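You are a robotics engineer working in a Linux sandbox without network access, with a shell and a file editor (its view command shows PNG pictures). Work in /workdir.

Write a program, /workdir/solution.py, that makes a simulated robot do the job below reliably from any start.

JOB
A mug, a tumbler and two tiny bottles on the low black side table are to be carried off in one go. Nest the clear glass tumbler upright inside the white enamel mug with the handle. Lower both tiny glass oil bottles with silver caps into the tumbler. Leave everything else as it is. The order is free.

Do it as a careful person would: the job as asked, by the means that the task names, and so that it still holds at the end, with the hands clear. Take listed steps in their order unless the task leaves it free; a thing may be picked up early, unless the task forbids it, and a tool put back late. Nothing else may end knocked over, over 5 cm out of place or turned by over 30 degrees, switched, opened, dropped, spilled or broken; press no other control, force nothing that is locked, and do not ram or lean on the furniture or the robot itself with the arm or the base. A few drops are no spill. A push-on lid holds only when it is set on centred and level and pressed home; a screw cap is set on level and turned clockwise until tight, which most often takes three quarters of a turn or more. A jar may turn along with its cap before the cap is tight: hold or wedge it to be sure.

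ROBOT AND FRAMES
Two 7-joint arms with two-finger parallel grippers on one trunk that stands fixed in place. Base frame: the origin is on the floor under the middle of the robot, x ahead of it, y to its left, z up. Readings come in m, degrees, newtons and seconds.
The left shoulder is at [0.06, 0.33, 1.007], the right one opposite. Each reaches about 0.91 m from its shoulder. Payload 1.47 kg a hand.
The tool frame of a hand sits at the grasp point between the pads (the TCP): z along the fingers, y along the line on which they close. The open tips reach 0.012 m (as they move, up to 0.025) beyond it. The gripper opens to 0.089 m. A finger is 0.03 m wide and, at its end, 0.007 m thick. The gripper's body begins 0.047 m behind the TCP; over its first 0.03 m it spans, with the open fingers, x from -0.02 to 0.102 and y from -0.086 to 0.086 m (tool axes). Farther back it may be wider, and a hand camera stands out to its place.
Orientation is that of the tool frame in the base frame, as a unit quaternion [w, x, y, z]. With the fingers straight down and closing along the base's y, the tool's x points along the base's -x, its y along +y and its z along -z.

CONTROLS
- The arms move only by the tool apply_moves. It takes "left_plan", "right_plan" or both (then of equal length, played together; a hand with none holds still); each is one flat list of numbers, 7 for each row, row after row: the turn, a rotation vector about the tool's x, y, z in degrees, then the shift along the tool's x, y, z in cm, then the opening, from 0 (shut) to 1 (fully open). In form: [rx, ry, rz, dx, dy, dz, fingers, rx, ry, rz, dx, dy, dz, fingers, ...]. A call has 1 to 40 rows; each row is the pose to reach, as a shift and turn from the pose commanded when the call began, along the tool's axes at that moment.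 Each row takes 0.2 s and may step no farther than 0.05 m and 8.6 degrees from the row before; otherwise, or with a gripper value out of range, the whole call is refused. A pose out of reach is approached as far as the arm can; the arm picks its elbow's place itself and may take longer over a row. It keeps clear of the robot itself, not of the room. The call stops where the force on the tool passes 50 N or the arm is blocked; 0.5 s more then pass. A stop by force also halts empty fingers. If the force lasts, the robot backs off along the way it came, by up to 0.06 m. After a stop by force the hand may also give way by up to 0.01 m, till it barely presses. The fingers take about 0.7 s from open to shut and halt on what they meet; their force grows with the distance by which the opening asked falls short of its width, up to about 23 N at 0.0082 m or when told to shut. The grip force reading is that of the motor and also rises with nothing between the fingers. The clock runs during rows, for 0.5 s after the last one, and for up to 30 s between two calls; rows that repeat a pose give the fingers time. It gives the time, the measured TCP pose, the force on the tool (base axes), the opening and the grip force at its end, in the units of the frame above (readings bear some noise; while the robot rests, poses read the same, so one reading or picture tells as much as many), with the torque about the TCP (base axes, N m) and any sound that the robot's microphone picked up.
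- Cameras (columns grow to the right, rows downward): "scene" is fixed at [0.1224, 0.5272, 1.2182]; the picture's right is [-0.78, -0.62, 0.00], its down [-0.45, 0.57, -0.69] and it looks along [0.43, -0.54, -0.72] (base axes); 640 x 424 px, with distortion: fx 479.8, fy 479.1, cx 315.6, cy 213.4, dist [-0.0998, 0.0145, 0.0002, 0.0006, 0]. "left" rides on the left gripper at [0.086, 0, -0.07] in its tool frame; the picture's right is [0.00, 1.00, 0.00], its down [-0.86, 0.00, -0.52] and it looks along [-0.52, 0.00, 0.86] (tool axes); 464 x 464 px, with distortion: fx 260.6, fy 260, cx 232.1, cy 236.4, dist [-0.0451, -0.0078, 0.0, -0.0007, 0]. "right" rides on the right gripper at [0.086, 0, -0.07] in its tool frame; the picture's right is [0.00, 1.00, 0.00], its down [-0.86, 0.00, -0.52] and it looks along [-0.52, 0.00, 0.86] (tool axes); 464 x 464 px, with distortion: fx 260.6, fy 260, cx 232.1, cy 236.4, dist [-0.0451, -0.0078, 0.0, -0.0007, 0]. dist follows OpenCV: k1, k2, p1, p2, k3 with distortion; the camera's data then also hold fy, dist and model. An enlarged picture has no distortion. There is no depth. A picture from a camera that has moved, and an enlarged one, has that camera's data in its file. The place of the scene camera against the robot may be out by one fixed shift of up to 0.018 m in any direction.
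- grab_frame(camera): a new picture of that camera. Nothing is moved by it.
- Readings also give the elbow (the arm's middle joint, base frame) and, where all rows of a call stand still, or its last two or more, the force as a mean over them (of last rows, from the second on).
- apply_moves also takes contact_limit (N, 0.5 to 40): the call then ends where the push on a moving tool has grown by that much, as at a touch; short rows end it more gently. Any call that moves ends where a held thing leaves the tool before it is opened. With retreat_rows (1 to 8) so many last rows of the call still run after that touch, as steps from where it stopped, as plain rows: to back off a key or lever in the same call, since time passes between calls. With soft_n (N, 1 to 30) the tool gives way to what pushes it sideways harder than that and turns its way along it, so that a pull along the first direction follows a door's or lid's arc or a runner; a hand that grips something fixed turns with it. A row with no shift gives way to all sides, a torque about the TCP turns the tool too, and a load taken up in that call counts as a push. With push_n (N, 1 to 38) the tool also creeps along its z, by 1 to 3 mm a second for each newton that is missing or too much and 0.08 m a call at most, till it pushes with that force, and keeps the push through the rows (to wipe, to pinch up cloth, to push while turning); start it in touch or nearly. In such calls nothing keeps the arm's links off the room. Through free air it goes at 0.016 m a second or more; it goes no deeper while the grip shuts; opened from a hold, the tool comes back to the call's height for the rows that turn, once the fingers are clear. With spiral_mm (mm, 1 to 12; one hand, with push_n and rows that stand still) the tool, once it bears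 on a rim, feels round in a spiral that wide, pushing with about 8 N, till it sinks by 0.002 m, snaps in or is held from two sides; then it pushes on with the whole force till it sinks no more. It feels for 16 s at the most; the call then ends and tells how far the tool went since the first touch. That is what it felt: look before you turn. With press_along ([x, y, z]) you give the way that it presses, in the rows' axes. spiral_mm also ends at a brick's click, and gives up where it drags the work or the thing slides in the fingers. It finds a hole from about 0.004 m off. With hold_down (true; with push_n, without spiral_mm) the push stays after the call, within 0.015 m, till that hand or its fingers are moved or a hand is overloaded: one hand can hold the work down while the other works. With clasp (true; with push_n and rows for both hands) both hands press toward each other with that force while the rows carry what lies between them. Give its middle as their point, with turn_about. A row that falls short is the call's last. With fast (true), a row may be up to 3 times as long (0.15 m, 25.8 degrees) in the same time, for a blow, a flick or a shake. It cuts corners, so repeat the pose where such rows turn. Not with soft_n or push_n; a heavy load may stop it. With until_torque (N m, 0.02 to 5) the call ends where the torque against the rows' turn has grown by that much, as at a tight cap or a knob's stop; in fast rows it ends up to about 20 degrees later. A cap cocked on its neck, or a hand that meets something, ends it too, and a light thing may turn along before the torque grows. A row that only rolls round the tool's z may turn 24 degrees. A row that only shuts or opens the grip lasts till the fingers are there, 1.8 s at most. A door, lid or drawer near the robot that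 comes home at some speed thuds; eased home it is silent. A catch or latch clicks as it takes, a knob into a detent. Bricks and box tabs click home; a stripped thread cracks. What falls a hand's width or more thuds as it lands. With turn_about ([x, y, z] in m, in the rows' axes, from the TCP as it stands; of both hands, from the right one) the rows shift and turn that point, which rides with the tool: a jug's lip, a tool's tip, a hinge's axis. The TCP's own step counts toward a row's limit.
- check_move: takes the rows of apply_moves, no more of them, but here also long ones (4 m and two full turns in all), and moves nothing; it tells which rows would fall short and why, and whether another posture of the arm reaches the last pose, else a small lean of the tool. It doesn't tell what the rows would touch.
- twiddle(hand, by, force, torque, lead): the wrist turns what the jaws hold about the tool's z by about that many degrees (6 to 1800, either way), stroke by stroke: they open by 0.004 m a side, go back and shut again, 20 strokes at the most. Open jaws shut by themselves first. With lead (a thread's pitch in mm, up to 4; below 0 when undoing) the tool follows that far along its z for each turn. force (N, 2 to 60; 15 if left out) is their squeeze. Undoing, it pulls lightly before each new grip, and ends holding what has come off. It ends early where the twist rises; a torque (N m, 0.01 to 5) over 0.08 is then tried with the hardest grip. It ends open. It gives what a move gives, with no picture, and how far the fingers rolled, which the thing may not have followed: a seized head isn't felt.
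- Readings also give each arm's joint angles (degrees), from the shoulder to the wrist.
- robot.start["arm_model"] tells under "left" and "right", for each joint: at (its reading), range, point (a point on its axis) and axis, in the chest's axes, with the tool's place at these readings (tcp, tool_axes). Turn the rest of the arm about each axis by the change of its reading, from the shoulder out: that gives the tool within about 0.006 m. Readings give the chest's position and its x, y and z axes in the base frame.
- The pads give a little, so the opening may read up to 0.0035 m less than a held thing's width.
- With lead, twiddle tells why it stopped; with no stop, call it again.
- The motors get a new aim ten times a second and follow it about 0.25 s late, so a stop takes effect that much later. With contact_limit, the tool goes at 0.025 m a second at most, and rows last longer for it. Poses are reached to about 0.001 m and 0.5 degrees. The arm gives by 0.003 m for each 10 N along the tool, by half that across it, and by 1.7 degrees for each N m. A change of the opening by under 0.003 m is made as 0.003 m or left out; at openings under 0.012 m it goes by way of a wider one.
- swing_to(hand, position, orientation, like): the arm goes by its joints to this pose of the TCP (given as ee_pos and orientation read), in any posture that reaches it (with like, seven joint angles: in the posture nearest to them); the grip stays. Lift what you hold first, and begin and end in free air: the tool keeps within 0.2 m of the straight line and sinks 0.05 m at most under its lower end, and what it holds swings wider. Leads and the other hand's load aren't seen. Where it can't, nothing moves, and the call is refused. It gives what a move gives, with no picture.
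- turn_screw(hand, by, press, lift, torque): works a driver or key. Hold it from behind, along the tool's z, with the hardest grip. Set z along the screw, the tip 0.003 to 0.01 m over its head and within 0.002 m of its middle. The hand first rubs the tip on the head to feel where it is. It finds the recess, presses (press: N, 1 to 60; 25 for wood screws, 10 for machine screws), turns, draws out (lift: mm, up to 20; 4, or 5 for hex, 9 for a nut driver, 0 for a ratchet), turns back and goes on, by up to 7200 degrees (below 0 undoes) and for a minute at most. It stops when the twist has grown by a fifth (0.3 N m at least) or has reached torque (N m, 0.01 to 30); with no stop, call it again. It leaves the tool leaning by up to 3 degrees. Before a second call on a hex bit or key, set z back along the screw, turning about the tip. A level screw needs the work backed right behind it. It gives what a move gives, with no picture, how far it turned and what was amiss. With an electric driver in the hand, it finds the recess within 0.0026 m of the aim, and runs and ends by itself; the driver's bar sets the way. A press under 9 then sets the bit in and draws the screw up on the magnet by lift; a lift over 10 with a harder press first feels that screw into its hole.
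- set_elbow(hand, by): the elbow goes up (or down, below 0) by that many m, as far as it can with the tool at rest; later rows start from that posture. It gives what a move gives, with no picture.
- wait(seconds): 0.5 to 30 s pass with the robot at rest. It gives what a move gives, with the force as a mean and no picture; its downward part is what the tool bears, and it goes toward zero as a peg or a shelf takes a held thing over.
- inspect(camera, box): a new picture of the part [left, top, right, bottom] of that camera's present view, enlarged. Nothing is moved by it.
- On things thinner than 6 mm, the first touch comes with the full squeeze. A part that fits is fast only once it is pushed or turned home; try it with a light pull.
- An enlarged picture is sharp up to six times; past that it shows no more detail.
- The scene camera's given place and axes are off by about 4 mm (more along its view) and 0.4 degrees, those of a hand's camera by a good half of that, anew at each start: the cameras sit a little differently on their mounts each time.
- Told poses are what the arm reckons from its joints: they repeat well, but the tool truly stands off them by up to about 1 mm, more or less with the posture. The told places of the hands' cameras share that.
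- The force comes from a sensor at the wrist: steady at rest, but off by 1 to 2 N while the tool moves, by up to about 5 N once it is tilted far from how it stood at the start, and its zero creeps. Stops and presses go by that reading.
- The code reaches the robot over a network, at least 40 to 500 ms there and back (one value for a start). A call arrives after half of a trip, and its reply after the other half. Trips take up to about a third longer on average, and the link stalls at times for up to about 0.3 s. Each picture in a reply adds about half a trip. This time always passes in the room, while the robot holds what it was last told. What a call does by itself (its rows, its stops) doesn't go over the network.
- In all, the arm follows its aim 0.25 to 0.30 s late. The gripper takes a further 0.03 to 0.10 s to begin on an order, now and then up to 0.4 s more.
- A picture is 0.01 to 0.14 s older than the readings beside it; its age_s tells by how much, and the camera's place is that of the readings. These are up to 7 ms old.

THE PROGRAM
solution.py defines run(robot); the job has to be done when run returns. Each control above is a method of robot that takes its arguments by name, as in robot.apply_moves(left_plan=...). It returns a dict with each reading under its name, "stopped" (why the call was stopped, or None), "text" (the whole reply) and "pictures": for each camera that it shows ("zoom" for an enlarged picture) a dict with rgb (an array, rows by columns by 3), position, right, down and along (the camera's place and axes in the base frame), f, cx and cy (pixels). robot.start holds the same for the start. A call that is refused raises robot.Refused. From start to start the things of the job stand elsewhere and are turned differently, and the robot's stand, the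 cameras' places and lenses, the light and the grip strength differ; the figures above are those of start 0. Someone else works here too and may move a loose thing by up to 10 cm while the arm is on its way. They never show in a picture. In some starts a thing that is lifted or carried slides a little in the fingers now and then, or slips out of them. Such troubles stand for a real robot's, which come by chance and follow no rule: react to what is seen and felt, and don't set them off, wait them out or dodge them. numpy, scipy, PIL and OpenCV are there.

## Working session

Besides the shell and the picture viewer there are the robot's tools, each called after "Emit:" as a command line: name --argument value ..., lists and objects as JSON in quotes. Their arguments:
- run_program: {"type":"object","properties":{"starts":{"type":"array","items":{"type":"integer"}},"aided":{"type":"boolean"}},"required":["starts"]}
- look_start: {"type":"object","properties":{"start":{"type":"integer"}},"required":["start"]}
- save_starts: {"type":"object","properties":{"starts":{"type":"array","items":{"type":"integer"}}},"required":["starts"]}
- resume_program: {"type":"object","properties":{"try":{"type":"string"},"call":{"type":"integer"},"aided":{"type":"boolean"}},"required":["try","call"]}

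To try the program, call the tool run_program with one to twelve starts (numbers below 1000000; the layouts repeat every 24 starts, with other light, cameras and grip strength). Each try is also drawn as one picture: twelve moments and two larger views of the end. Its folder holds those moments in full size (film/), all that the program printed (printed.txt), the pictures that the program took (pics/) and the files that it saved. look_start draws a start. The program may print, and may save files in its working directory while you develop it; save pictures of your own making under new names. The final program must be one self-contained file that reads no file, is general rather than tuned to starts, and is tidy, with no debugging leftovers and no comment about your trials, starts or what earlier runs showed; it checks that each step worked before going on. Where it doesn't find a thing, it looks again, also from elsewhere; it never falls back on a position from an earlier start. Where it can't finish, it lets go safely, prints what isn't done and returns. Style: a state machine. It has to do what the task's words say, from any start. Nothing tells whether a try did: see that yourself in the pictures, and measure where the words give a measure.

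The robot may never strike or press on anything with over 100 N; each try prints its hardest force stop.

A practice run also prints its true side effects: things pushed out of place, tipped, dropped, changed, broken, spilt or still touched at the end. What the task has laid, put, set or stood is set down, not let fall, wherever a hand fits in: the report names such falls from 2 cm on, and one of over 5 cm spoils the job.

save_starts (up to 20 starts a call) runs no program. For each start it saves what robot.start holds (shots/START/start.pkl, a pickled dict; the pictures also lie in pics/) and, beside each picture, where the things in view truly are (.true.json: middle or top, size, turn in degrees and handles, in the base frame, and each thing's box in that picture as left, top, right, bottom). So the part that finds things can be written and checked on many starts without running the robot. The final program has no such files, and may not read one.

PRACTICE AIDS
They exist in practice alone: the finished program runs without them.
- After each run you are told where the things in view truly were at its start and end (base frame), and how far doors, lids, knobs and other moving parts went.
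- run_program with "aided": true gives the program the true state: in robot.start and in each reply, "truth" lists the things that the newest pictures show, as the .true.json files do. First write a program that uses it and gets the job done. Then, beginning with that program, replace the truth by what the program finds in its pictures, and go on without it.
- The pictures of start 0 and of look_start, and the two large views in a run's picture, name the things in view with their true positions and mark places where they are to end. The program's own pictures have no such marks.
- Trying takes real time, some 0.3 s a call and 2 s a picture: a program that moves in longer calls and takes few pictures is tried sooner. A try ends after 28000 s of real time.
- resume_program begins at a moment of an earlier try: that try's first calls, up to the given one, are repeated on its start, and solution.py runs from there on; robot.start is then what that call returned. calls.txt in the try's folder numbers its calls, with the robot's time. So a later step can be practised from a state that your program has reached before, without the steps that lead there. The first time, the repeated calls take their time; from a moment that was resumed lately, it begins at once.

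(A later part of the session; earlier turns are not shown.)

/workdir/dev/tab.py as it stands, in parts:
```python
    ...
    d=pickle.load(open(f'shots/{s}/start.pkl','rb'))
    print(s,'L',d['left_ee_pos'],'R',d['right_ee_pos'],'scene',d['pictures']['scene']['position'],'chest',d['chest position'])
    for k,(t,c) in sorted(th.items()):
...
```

View /workdir/dev/m_scene_0.jpg

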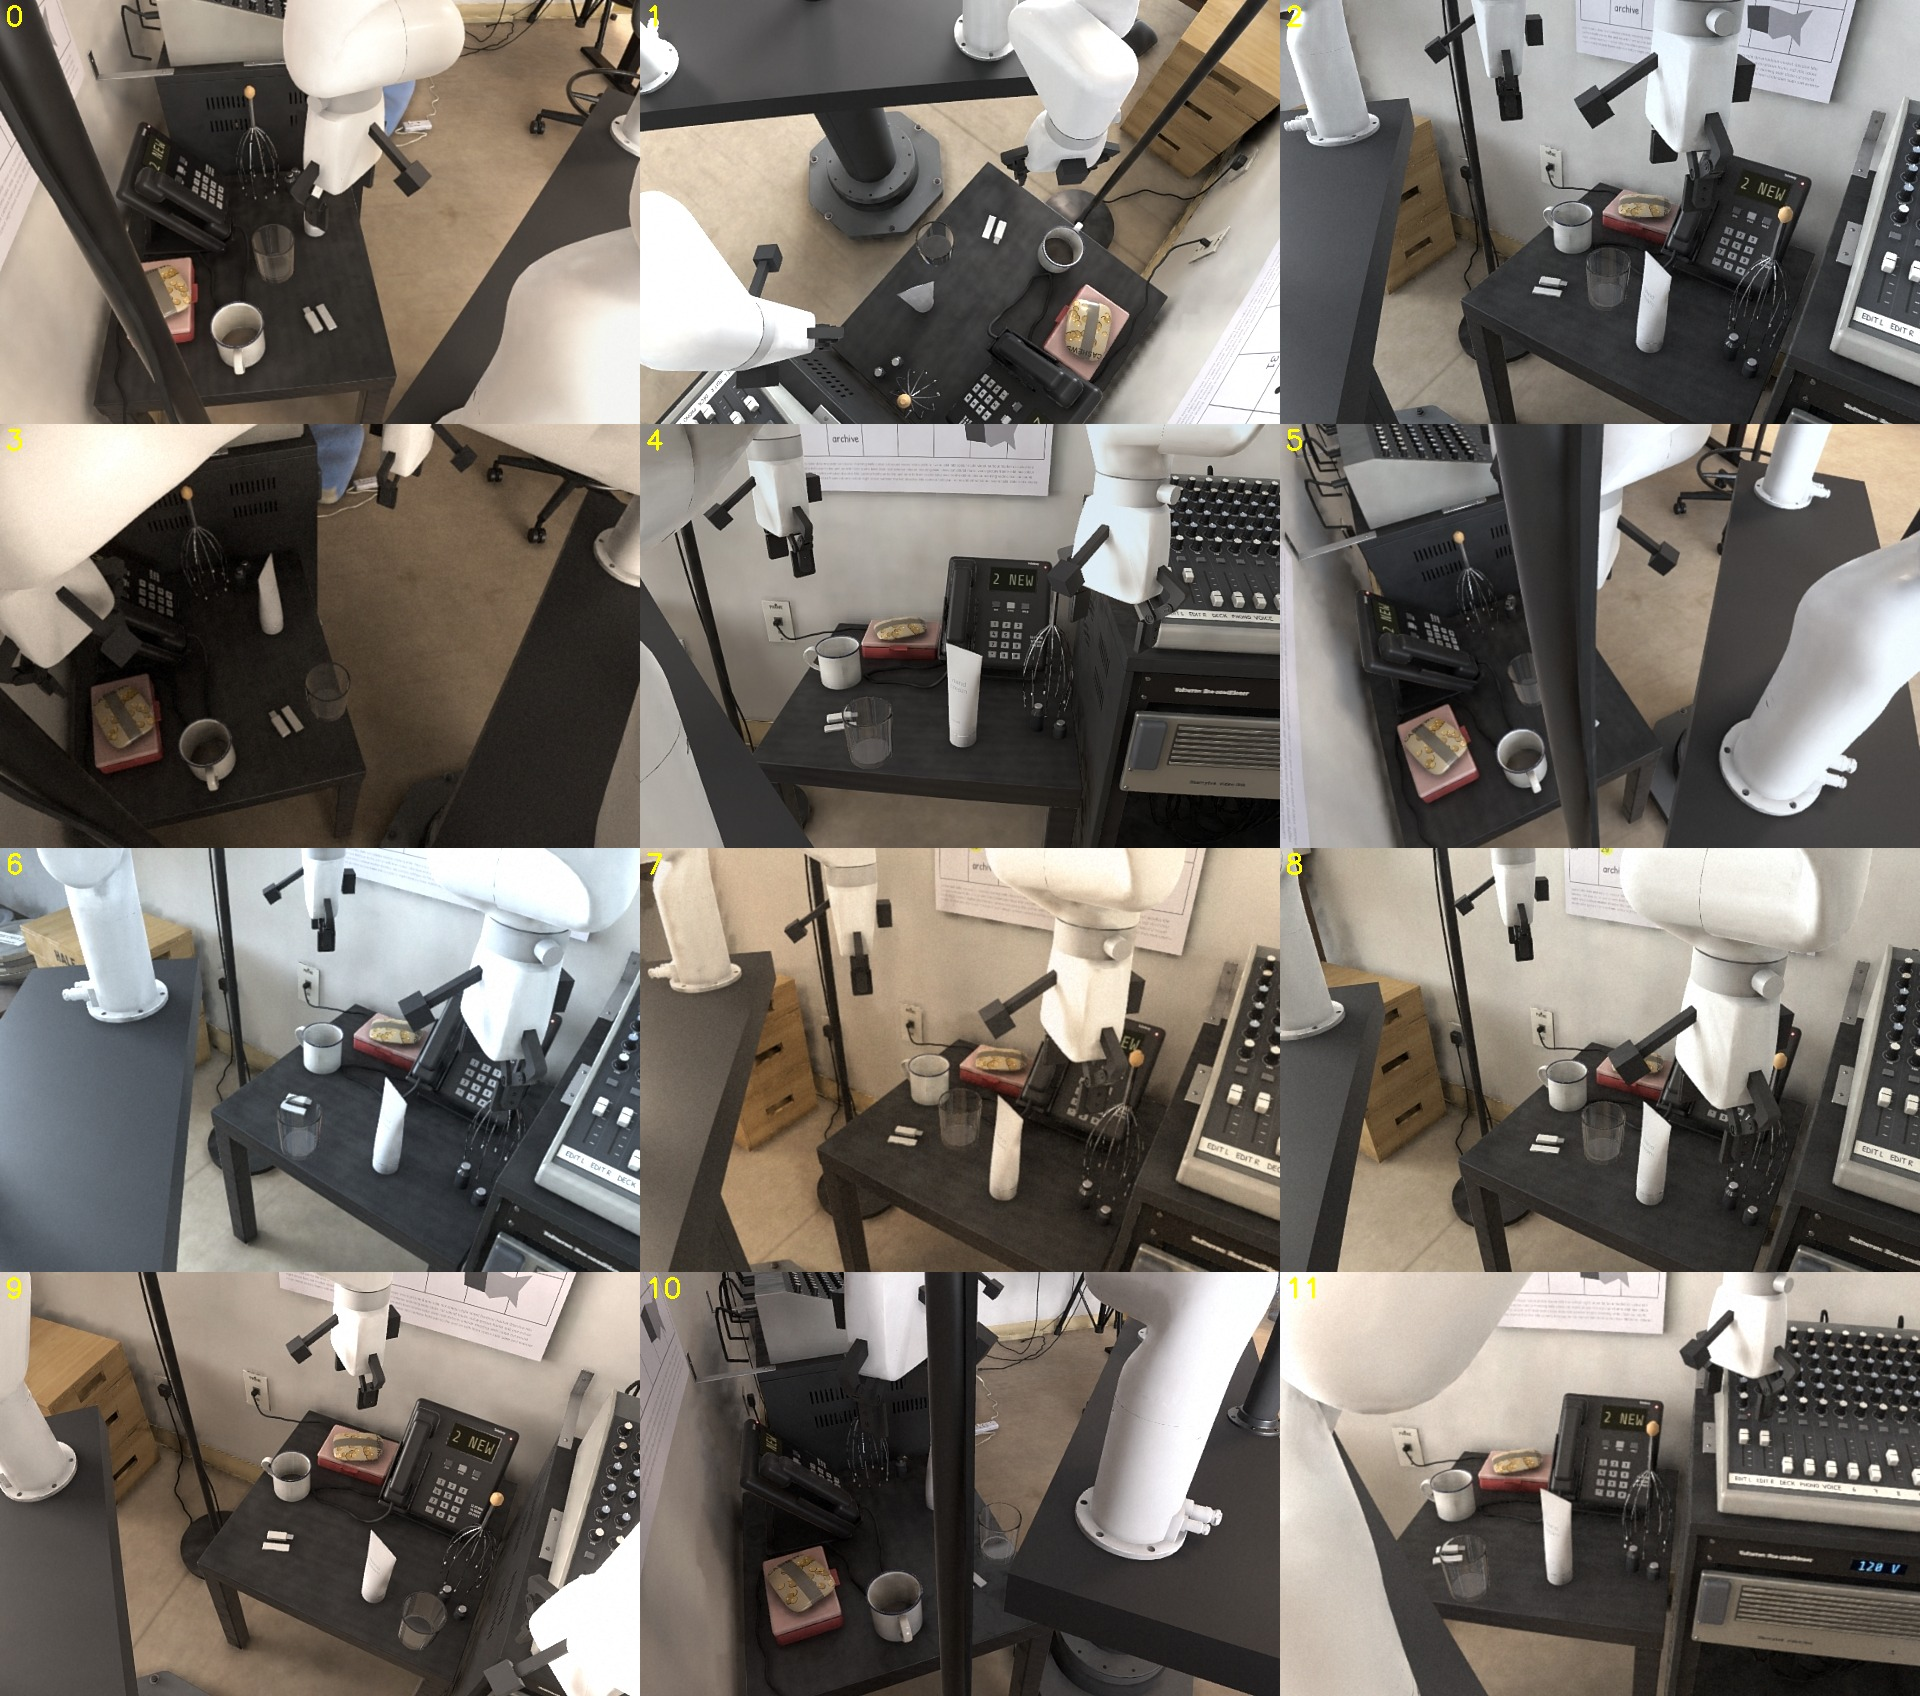

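View /workdir/dev/m_scene_12.jpg

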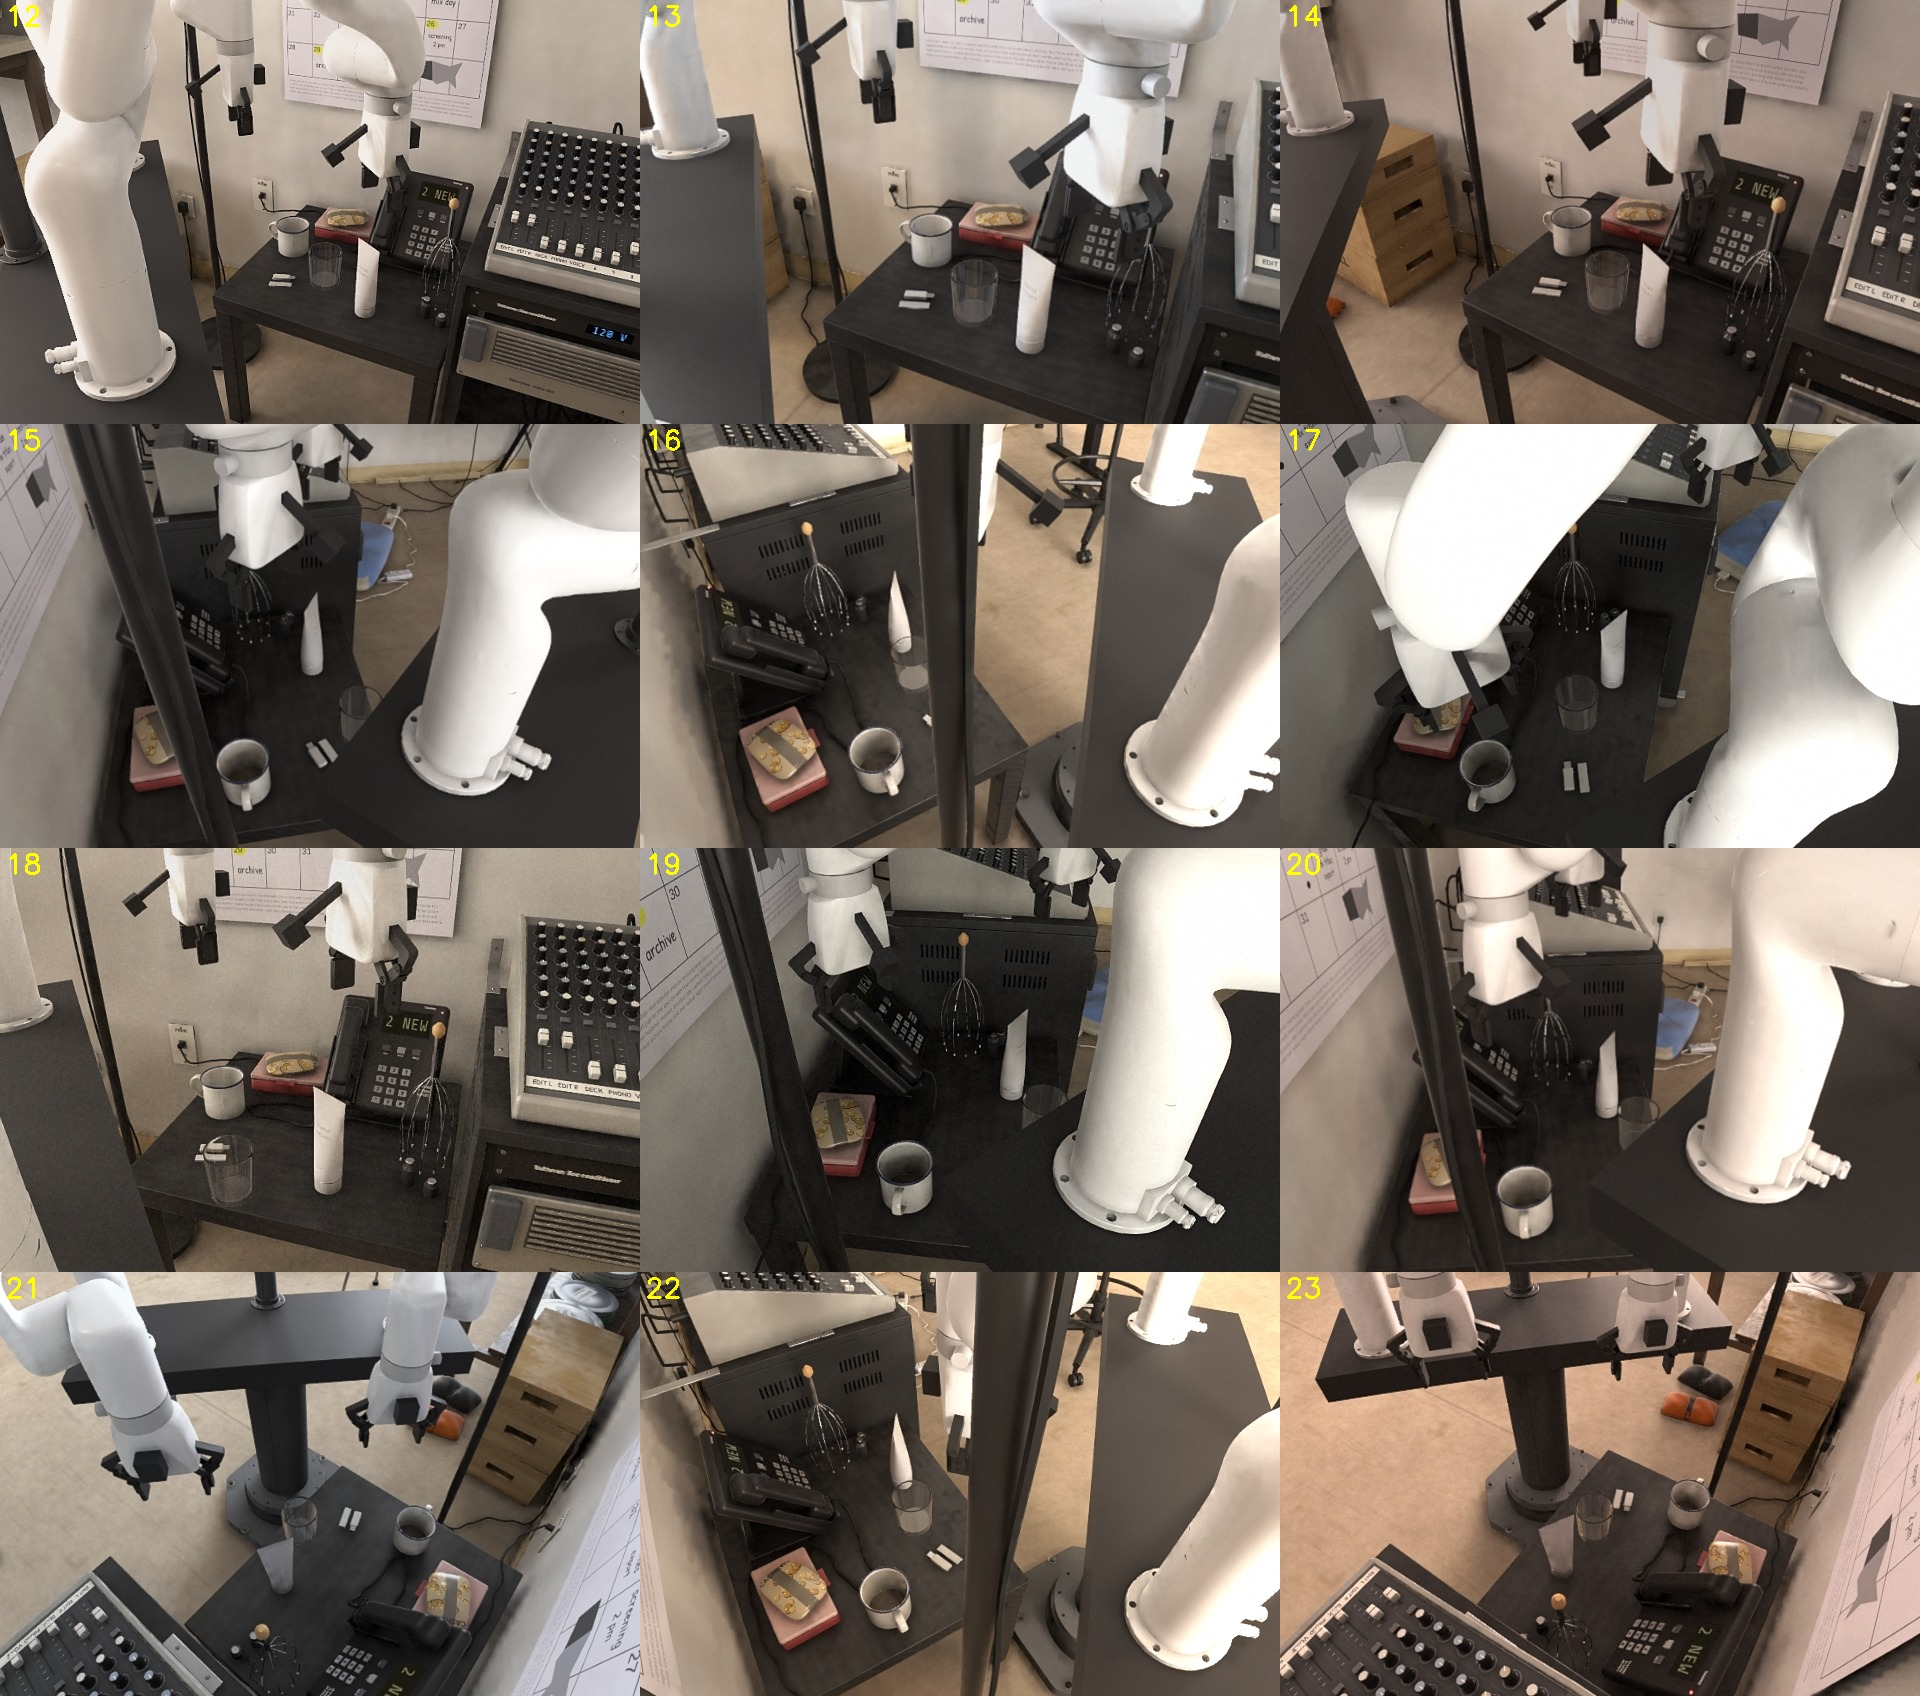

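View /workdir/dev/m_right_0.jpg

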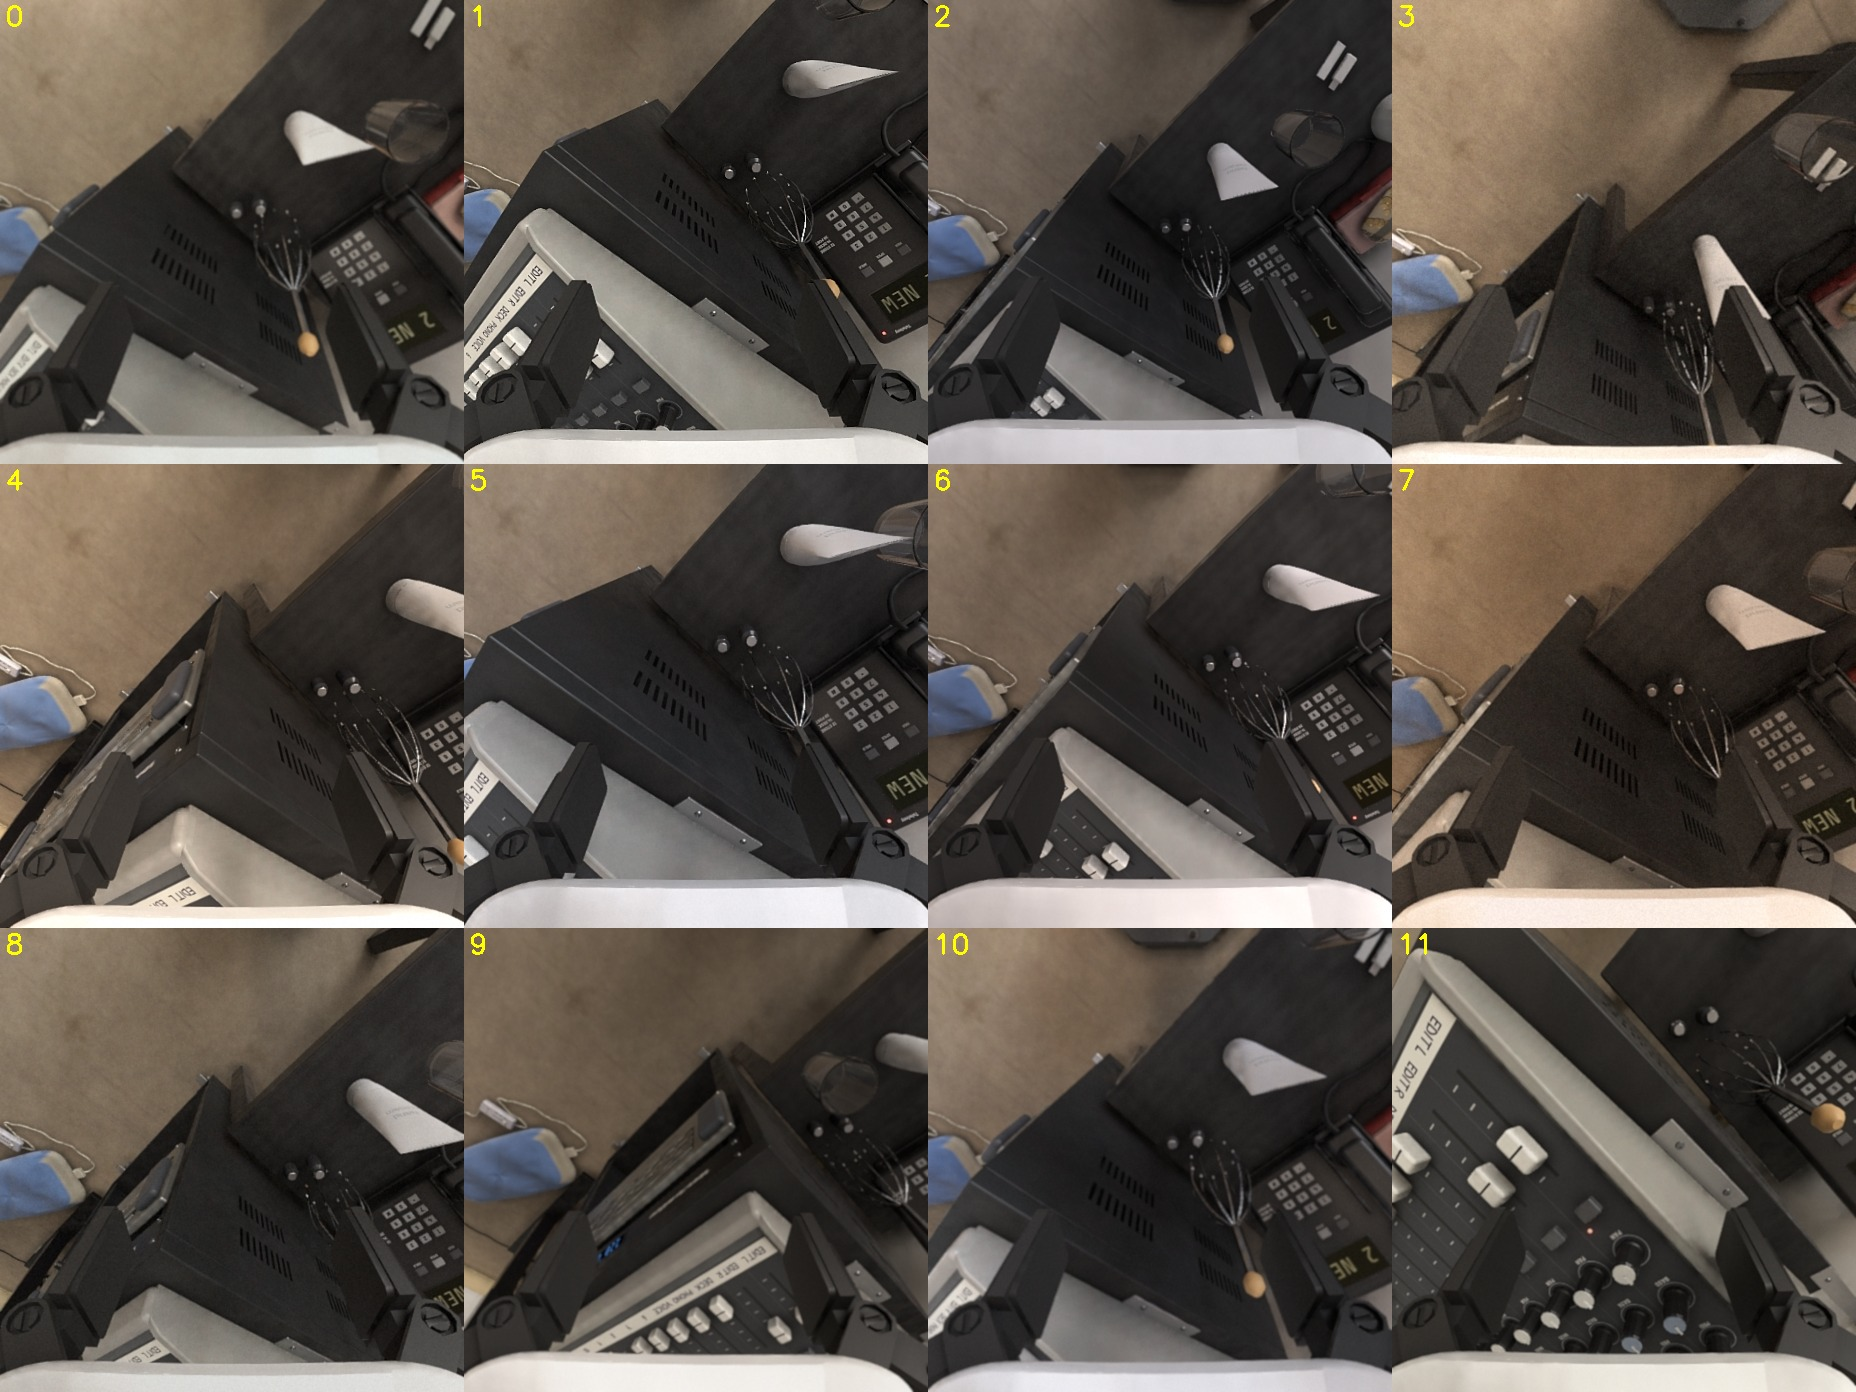

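View /workdir/dev/m_left_0.jpg

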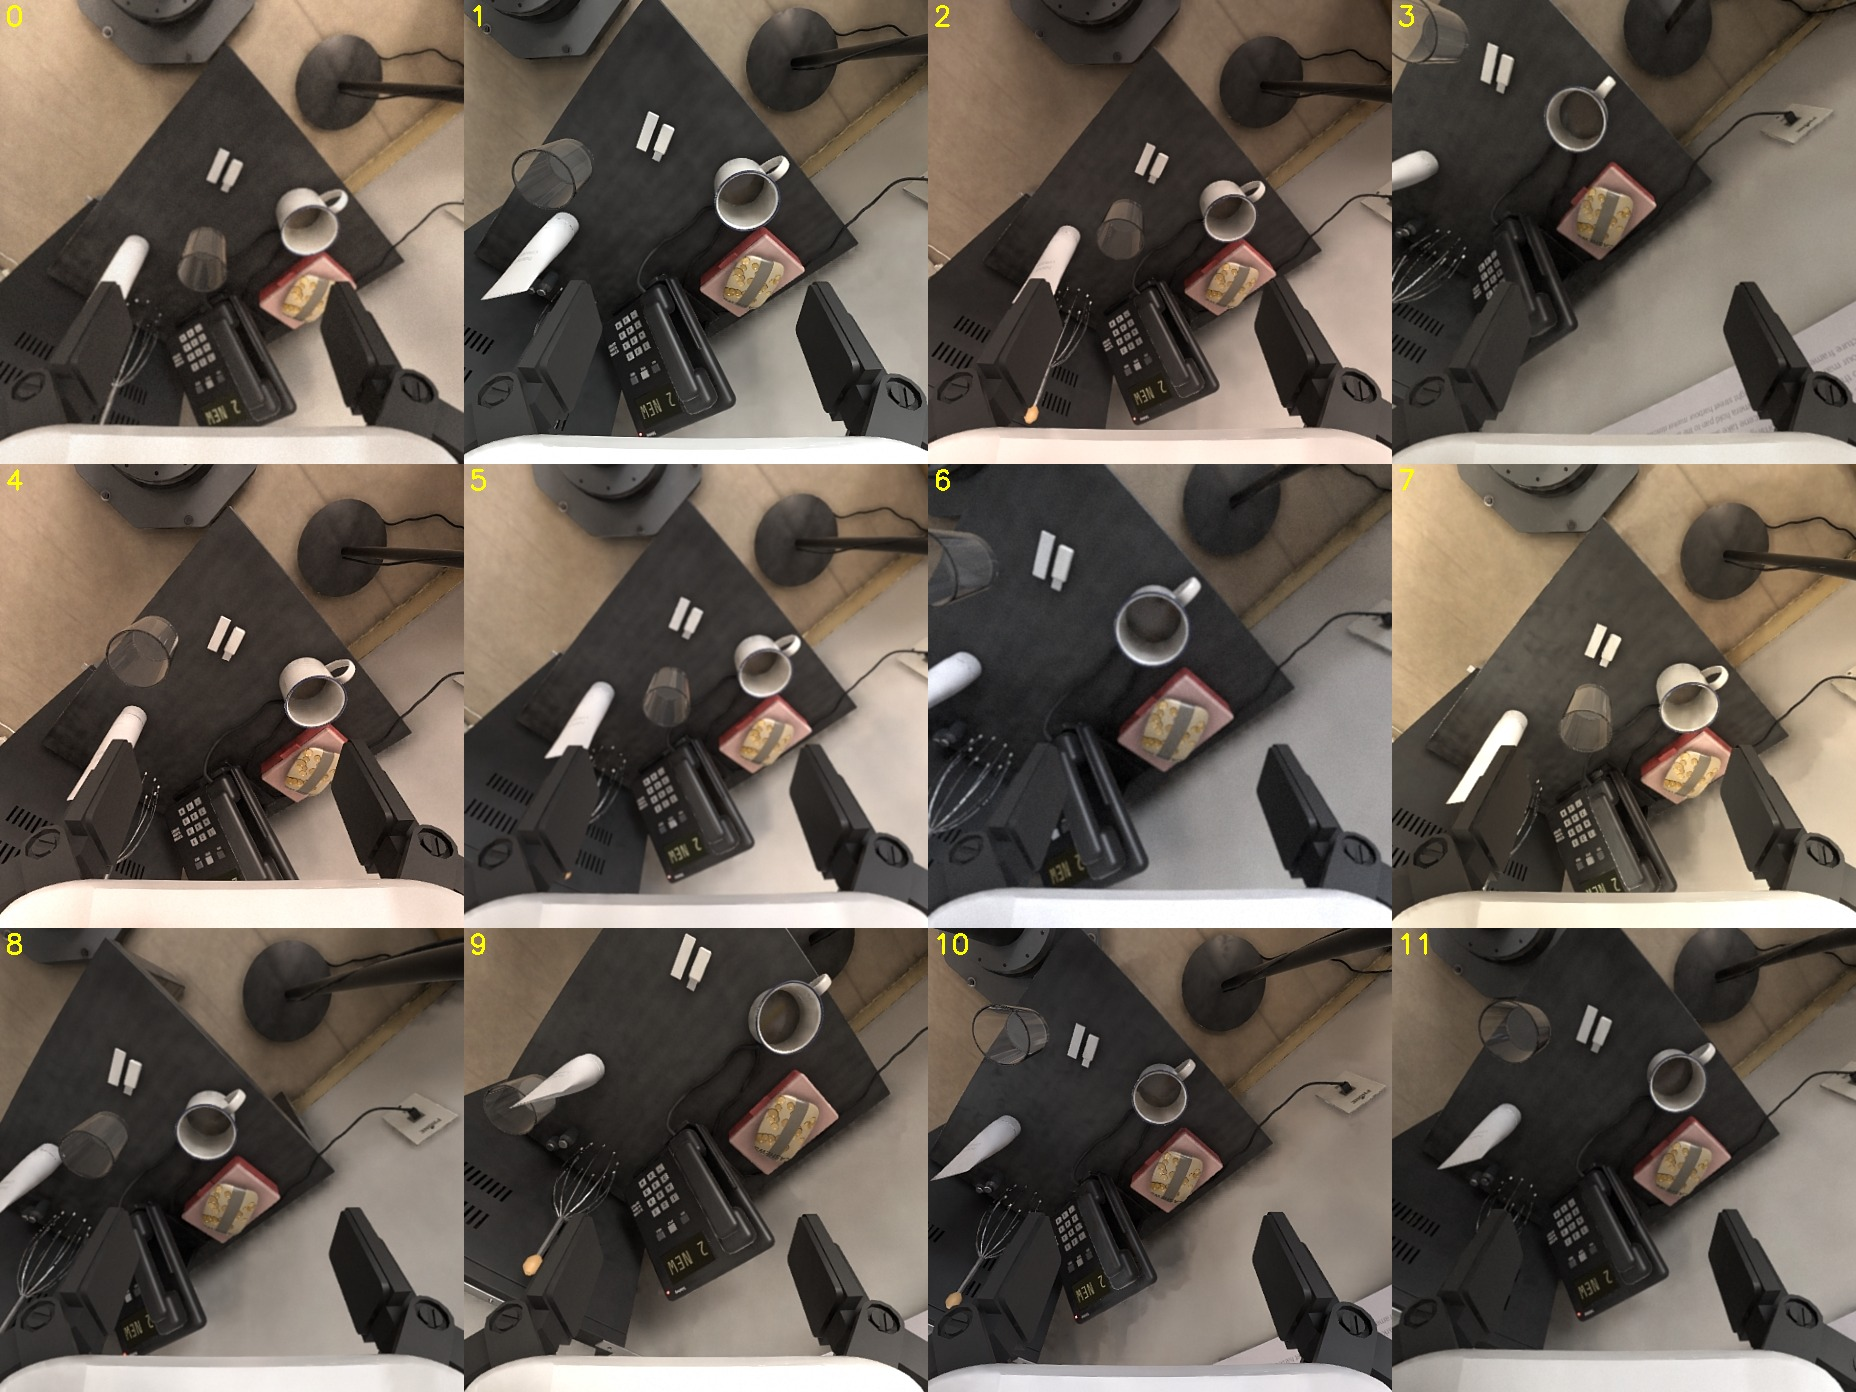

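```bash
cd /workdir; cat > dev/lib.py <<'E'
import json,pickle,numpy as np,cv2
from scipy.spatial.transform import Rotation as Rot
S=np.sqrt(.5)
U=np.array([S,-S,0]);V=np.array([S,S,0]);Z=np.array([0,0,1.])
RR=np.stack([U,V,Z],1)
def start(s): return pickle.load(open(f'/workdir/shots/{s}/start.pkl','rb'))
def truth(s):
    th={}
    for c in ['scene','left','right']:
        for t in json.load(open(f'/workdir/shots/{s}/pics/000_{c}.true.json'))['things']:
            th[(t['name'],tuple(t['centre']))]=t
    return list(th.values())
def origin(s):
    m=[t for t in truth(s) if t['name']=='enamel mug'][0]['centre']
    g=0.05*S
    o0=np.array([0.4674,0.2822,0])
    d=np.round((np.array(m)[:2]-[0.456,0.2935])/g)*g
    return o0+[d[0],d[1],0]
def r2b(s,p): return origin(s)+np.asarray(p,float)@RR.T
def b2r(s,p): return (np.asarray(p,float)-origin(s))@RR
def proj(c,P):
    P=np.asarray(P,float)-c['position']
    x=P@np.array(c['right']);y=P@np.array(c['down']);z=P@np.array(c['along'])
    x=x/z;y=y/z
    if 'dist' in c and c['dist'] is not None:
        k1,k2,p1,p2,k3=c['dist'];r=np.minimum(x*x+y*y,2.5)
        g=1+k1*r+k2*r*r+k3*r**3
        x,y=x*g+2*p1*x*y+p2*(r+2*x*x),y*g+p1*(r+2*y*y)+2*p2*x*y
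    return np.stack([c['f']*x+c['cx'],c.get('fy',c['f'])*y+c['cy']],-1)
def ray(c,px):
    K=np.array([[c['f'],0,c['cx']],[0,c.get('fy',c['f']),c['cy']],[0,0,1]])
    p=cv2.undistortPointsIter(np.array(px,float).reshape(-1,1,2),K,np.array(c.get('dist',[0]*5),float),None,None,(3,30,1e-9))[:,0]
    d=p[:,:1]*np.array(c['right'])+p[:,1:]*np.array(c['down'])+np.array(c['along'])
    d/=np.linalg.norm(d,axis=1,keepdims=True)
    return d[0] if np.ndim(px)==1 else d
def onz(c,px,z):
    d=ray(c,px);return c['position']+d*((z-c['position'][2])/d[...,2])[...,None]
def tri(os_,ds):
    A=0;b=0
    for o,d in zip(os_,ds):
        M=np.eye(3)-np.outer(d,d);A=A+M;b=b+M@o
    p=np.linalg.solve(A,b)
    return p,[np.linalg.norm(np.cross(p-o,d)) for o,d in zip(os_,ds)]
def loadpic(p):
    c=json.load(open(p[:-4]+'.json'))
    for k in ['position','right','down','along']: c[k]=np.array(c[k])
    c['rgb']=cv2.imread(p)[...,::-1].copy();return c
def gam(im,g=0.6): return (255*(im/255.)**g).astype(np.uint8)
E
cat > dev/ortho.py <<'E'
from lib import *
us=np.arange(-0.35,0.75,0.001);vs=np.arange(0.35,-0.45,-0.001)
G=np.stack([*np.meshgrid(us,vs),np.full((len(vs),len(us)),0.45)],-1)
ims=[]
for s in range(24):
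    d=start(s)
    for cn in ['left','right','scene']:
        c=d['pictures'][cn];px=proj(c,r2b(s,G)).astype(np.float32)
        im=cv2.remap(c['rgb'],px[...,0],px[...,1],cv2.INTER_LINEAR).astype(np.float16)
        m=(px[...,0]<0)|(px[...,1]<0)|(px[...,0]>c['rgb'].shape[1]-1)|(px[...,1]>(c['rgb'].shape[0]-1 if cn=='scene' else 280))
        im[m]=np.nan;ims.append(im)
ims=np.array(ims)
out=np.zeros(ims.shape[1:],np.uint8)
for r in range(0,len(vs),50):
    out[r:r+50]=np.nan_to_num(np.nanmedian(ims[:,r:r+50].astype(np.float32),0))
out=cv2.resize(gam(out)[...,::-1],None,fx=1.5,fy=1.5)
f=lambda u,v:(int((u+0.35)*1500),int((0.35-v)*1500))
for u in np.arange(-0.3,0.75,0.1):
    for v in np.arange(-0.4,0.35,0.1):
        cv2.drawMarker(out,f(u,v),(0,255,255),0,8);cv2.putText(out,f'{u:.1f},{v:.1f}',f(u+.003,v+.003),0,0.35,(0,255,255))
for s in range(24):
    t=[t for t in truth(s) if t['name']=='tumbler'][0]
    p=b2r(s,t['centre']);print(s,'tumbler',p.round(3),'robot',b2r(s,[0,0,0]).round(3))
    cv2.circle(out,f(*p[:2]),3,(255,0,255),-1);cv2.putText(out,str(s),f(p[0]+.003,p[1]),0,0.35,(255,0,255))
cv2.imwrite('ortho.png',out)
E
cd dev; python3 ortho.py 2>/dev/null
```

```text
0 tumbler [ 0.165 -0.069  0.496] robot [-0.131 -0.53   0.   ]
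1 tumbler [ 0.16  -0.21   0.496] robot [ 0.019 -0.63   0.   ]
2 tumbler [ 0.149 -0.106  0.496] robot [-0.131 -0.53   0.   ]
3 tumbler [ 0.057 -0.224  0.496] robot [-0.231 -0.53   0.   ]
4 tumbler [ 0.118 -0.219  0.496] robot [-0.131 -0.53   0.   ]
5 tumbler [ 0.152 -0.076  0.496] robot [-0.081 -0.53   0.   ]
6 tumbler [ 0.117 -0.221  0.496] robot [ 0.069 -0.63   0.   ]
7 tumbler [ 0.131 -0.086  0.496] robot [-0.131 -0.53   0.   ]
8 tumbler [ 0.144 -0.105  0.496] robot [-0.081 -0.63   0.   ]
9 tumbler [ 0.369 -0.201  0.496] robot [-0.081 -0.63   0.   ]
10 tumbler [ 0.087 -0.222  0.496] robot [ 0.019 -0.53   0.   ]
11 tumbler [ 0.115 -0.218  0.496] robot [ 0.019 -0.53   0.   ]
12 tumbler [ 0.137 -0.098  0.496] robot [-0.131 -0.53   0.   ]
13 tumbler [ 0.15  -0.13   0.496] robot [-0.131 -0.53   0.   ]
14 tumbler [ 0.157 -0.117  0.496] robot [-0.231 -0.53   0.   ]
15 tumbler [ 0.076 -0.217  0.496] robot [ 0.019 -0.53   0.   ]
16 tumbler [ 0.159 -0.143  0.496] robot [-0.131 -0.53   0.   ]
17 tumbler [ 0.16  -0.115  0.496] robot [ 0.069 -0.63   0.   ]
18 tumbler [ 0.12  -0.224  0.496] robot [-0.031 -0.53   0.   ]
19 tumbler [ 0.152 -0.215  0.496] robot [ 0.019 -0.53   0.   ]
20 tumbler [ 0.154 -0.205  0.496] robot [ 0.019 -0.53   0.   ]
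21 tumbler [ 0.142 -0.212  0.496] robot [-0.131 -0.53   0.   ]
22 tumbler [ 0.15  -0.131  0.496] robot [-0.131 -0.53   0.   ]
23 tumbler [ 0.148 -0.154  0.496] robot [-0.131 -0.53   0.   ]
```

View /workdir/dev/ortho.png

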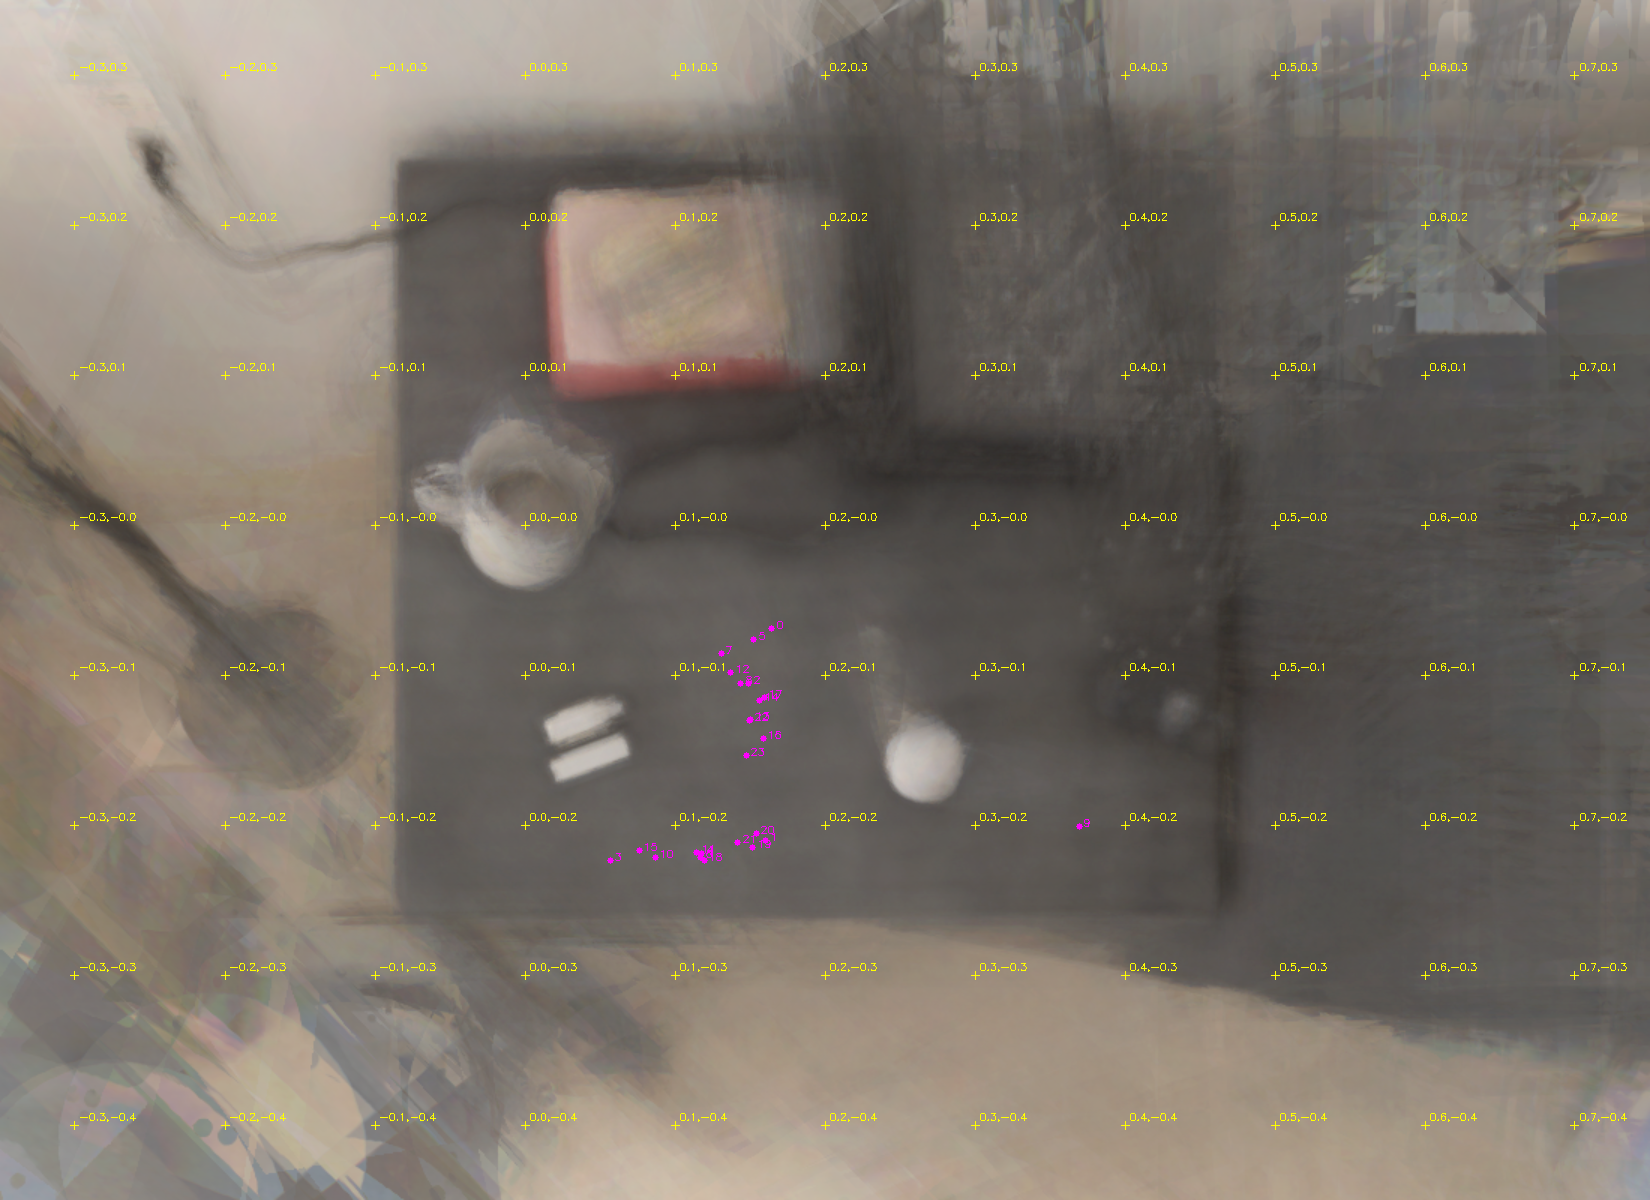

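```bash
cd /workdir/dev; cat > big.py <<'E'
from lib import *
import sys
def show(items,out,n=2,sc=1.5):
    ims=[]
    for s,cn in items:
        c=start(s)['pictures'][cn]
        im=cv2.resize(gam(c['rgb'])[...,::-1],None,fx=sc,fy=sc,interpolation=cv2.INTER_CUBIC)
        def line(a,b,col):
            P=np.linspace(a,b,30);B=r2b(s,P)
            ok=(B-c['position'])@c['along']>0.05
            px=proj(c,B[ok])
            if len(px)>1: cv2.polylines(im,[np.int32((px+.5)*sc)],False,col,1,cv2.LINE_AA)
        def box(lo,hi,col):
            for ax in range(3):
                o=[i for i in range(3) if i!=ax]
                for a in (lo,hi):
                    for b in (lo,hi):
                        p=np.zeros(3);p[o[0]]=a[o[0]];p[o[1]]=b[o[1]];q=p.copy();p[ax]=lo[ax];q[ax]=hi[ax];line(p,q,col)
        exec(open('wire.py').read())
        cv2.putText(im,f'{s}{cn}',(5,25),0,0.9,(0,255,255),2)
        ims.append(im)
    H=max(i.shape[0] for i in ims);W=max(i.shape[1] for i in ims)
    ims=[cv2.copyMakeBorder(i,0,H-i.shape[0],0,W-i.shape[1],0) for i in ims]
    cv2.imwrite(out,np.vstack([np.hstack(ims[i:i+n]) for i in range(0,len(ims),n)]),[1,92])
if __name__=='__main__':
    show([(int(a[:-1]),{'s':'scene','l':'left','r':'right'}[a[-1]]) for a in sys.argv[1:]],'big.jpg')
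E
cat > wire.py <<'E'
box([-0.085,-0.258,0.40],[0.465,0.243,0.45],(0,255,0))
box([0.485,-0.22,0.0],[1.0,0.24,0.70],(0,255,255))
line([-0.27,0,0],[-0.27,0,1.8],(255,0,255))
E
python3 big.py 11s 22s 4s 23s 5r 4r
```

```text
(no output)
```

View /workdir/dev/big.jpg

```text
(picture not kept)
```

```bash
cd /workdir/dev; cat > t1.py <<'E'
from lib import *
tiles=[(11,'scene'),(22,'scene'),(4,'scene'),(23,'scene'),(5,'right'),(4,'right')]
def T(*pts):
    os_=[];ds=[]
    for x,y in pts:
        x/=.9625;y/=.9625;i=int(y//696)*2+int(x//960)
        s,cn=tiles[i];c=start(s)['pictures'][cn]
        px=[(x%960)/1.5-.5,(y%696)/1.5-.5]
        os_.append(b2r(s,c['position']));ds.append(ray(c,px)@RR)
    p,e=tri(os_,ds);return p.round(3),np.round(e,3)
print('rack front top',T((35,1591),(1205,1765),(1312,56),(1083,1063)))
print('rack front foot',T((262,1487),(1243,1523)))
print('bracket screw1',T((337,1845),(1422,1947)))
print('mixer front top',T((30,1690),(1185,1845),(1293,38),(1061,1093)))
print('mixer back top',T((632,168),(987,37)))
print('phone top left',T((411,178),(448,862),(1620,1127)))
print('phone top right',T((553,188),(595,870),(1015,230)))
print('ball',T((538,224),(1166,143),(1325,1143)))
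print('tube top l',T((377,313),(441,985),(1347,1022)))
print('tube top r',T((421,333),(494,1005),(1296,1045)))
print('socket',T((183,258),(200,955),(1700,990)))
print('poster corner',T((553,89),(590,772)))
print('platform corners',T((1603,31),(996,857)) ,T((1789,58),(1011,722)))
print('capB',T((373,1603),(1388,1667),(539,422),(606,1101)))
print('capA',T((415,1591),(1435,1662),(510,398),(574,1076)))
E
python3 t1.py
```

```text
rack front top (array([ 0.477, -0.305,  0.733]), array([0.008, 0.005, 0.01 , 0.005]))
rack front foot (array([ 0.486, -0.314,  0.126]), array([0.001, 0.001]))
bracket screw1 (array([ 0.498, -0.121,  0.727]), array([0.002, 0.002]))
mixer front top (array([ 0.512, -0.289,  0.743]), array([0.011, 0.007, 0.013, 0.006]))
mixer back top (array([0.533, 0.095, 0.797]), array([0.069, 0.069]))
phone top left (array([0.196, 0.179, 0.66 ]), array([0.01 , 0.011, 0.005]))
phone top right (array([0.408, 0.178, 0.663]), array([0.01 , 0.007, 0.004]))
ball (array([ 0.405, -0.053,  0.716]), array([0.007, 0.011, 0.007]))
tube top l (array([ 0.231, -0.155,  0.641]), array([0.01 , 0.012, 0.005]))
tube top r (array([ 0.291, -0.187,  0.641]), array([0.008, 0.011, 0.006]))
socket (array([-0.247,  0.233,  0.453]), array([0.016, 0.016, 0.003]))
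poster corner (array([0.393, 0.191, 0.801]), array([0.006, 0.006]))
platform corners (array([ 0.316, -0.723,  0.729]), array([0.02, 0.02])) (array([ 0.109, -0.938,  0.757]), array([0.005, 0.005]))
capB (array([ 0.426, -0.138,  0.492]), array([0.004, 0.006, 0.011, 0.011]))
capA (array([ 0.387, -0.126,  0.515]), array([0.003, 0.006, 0.011, 0.012]))
```

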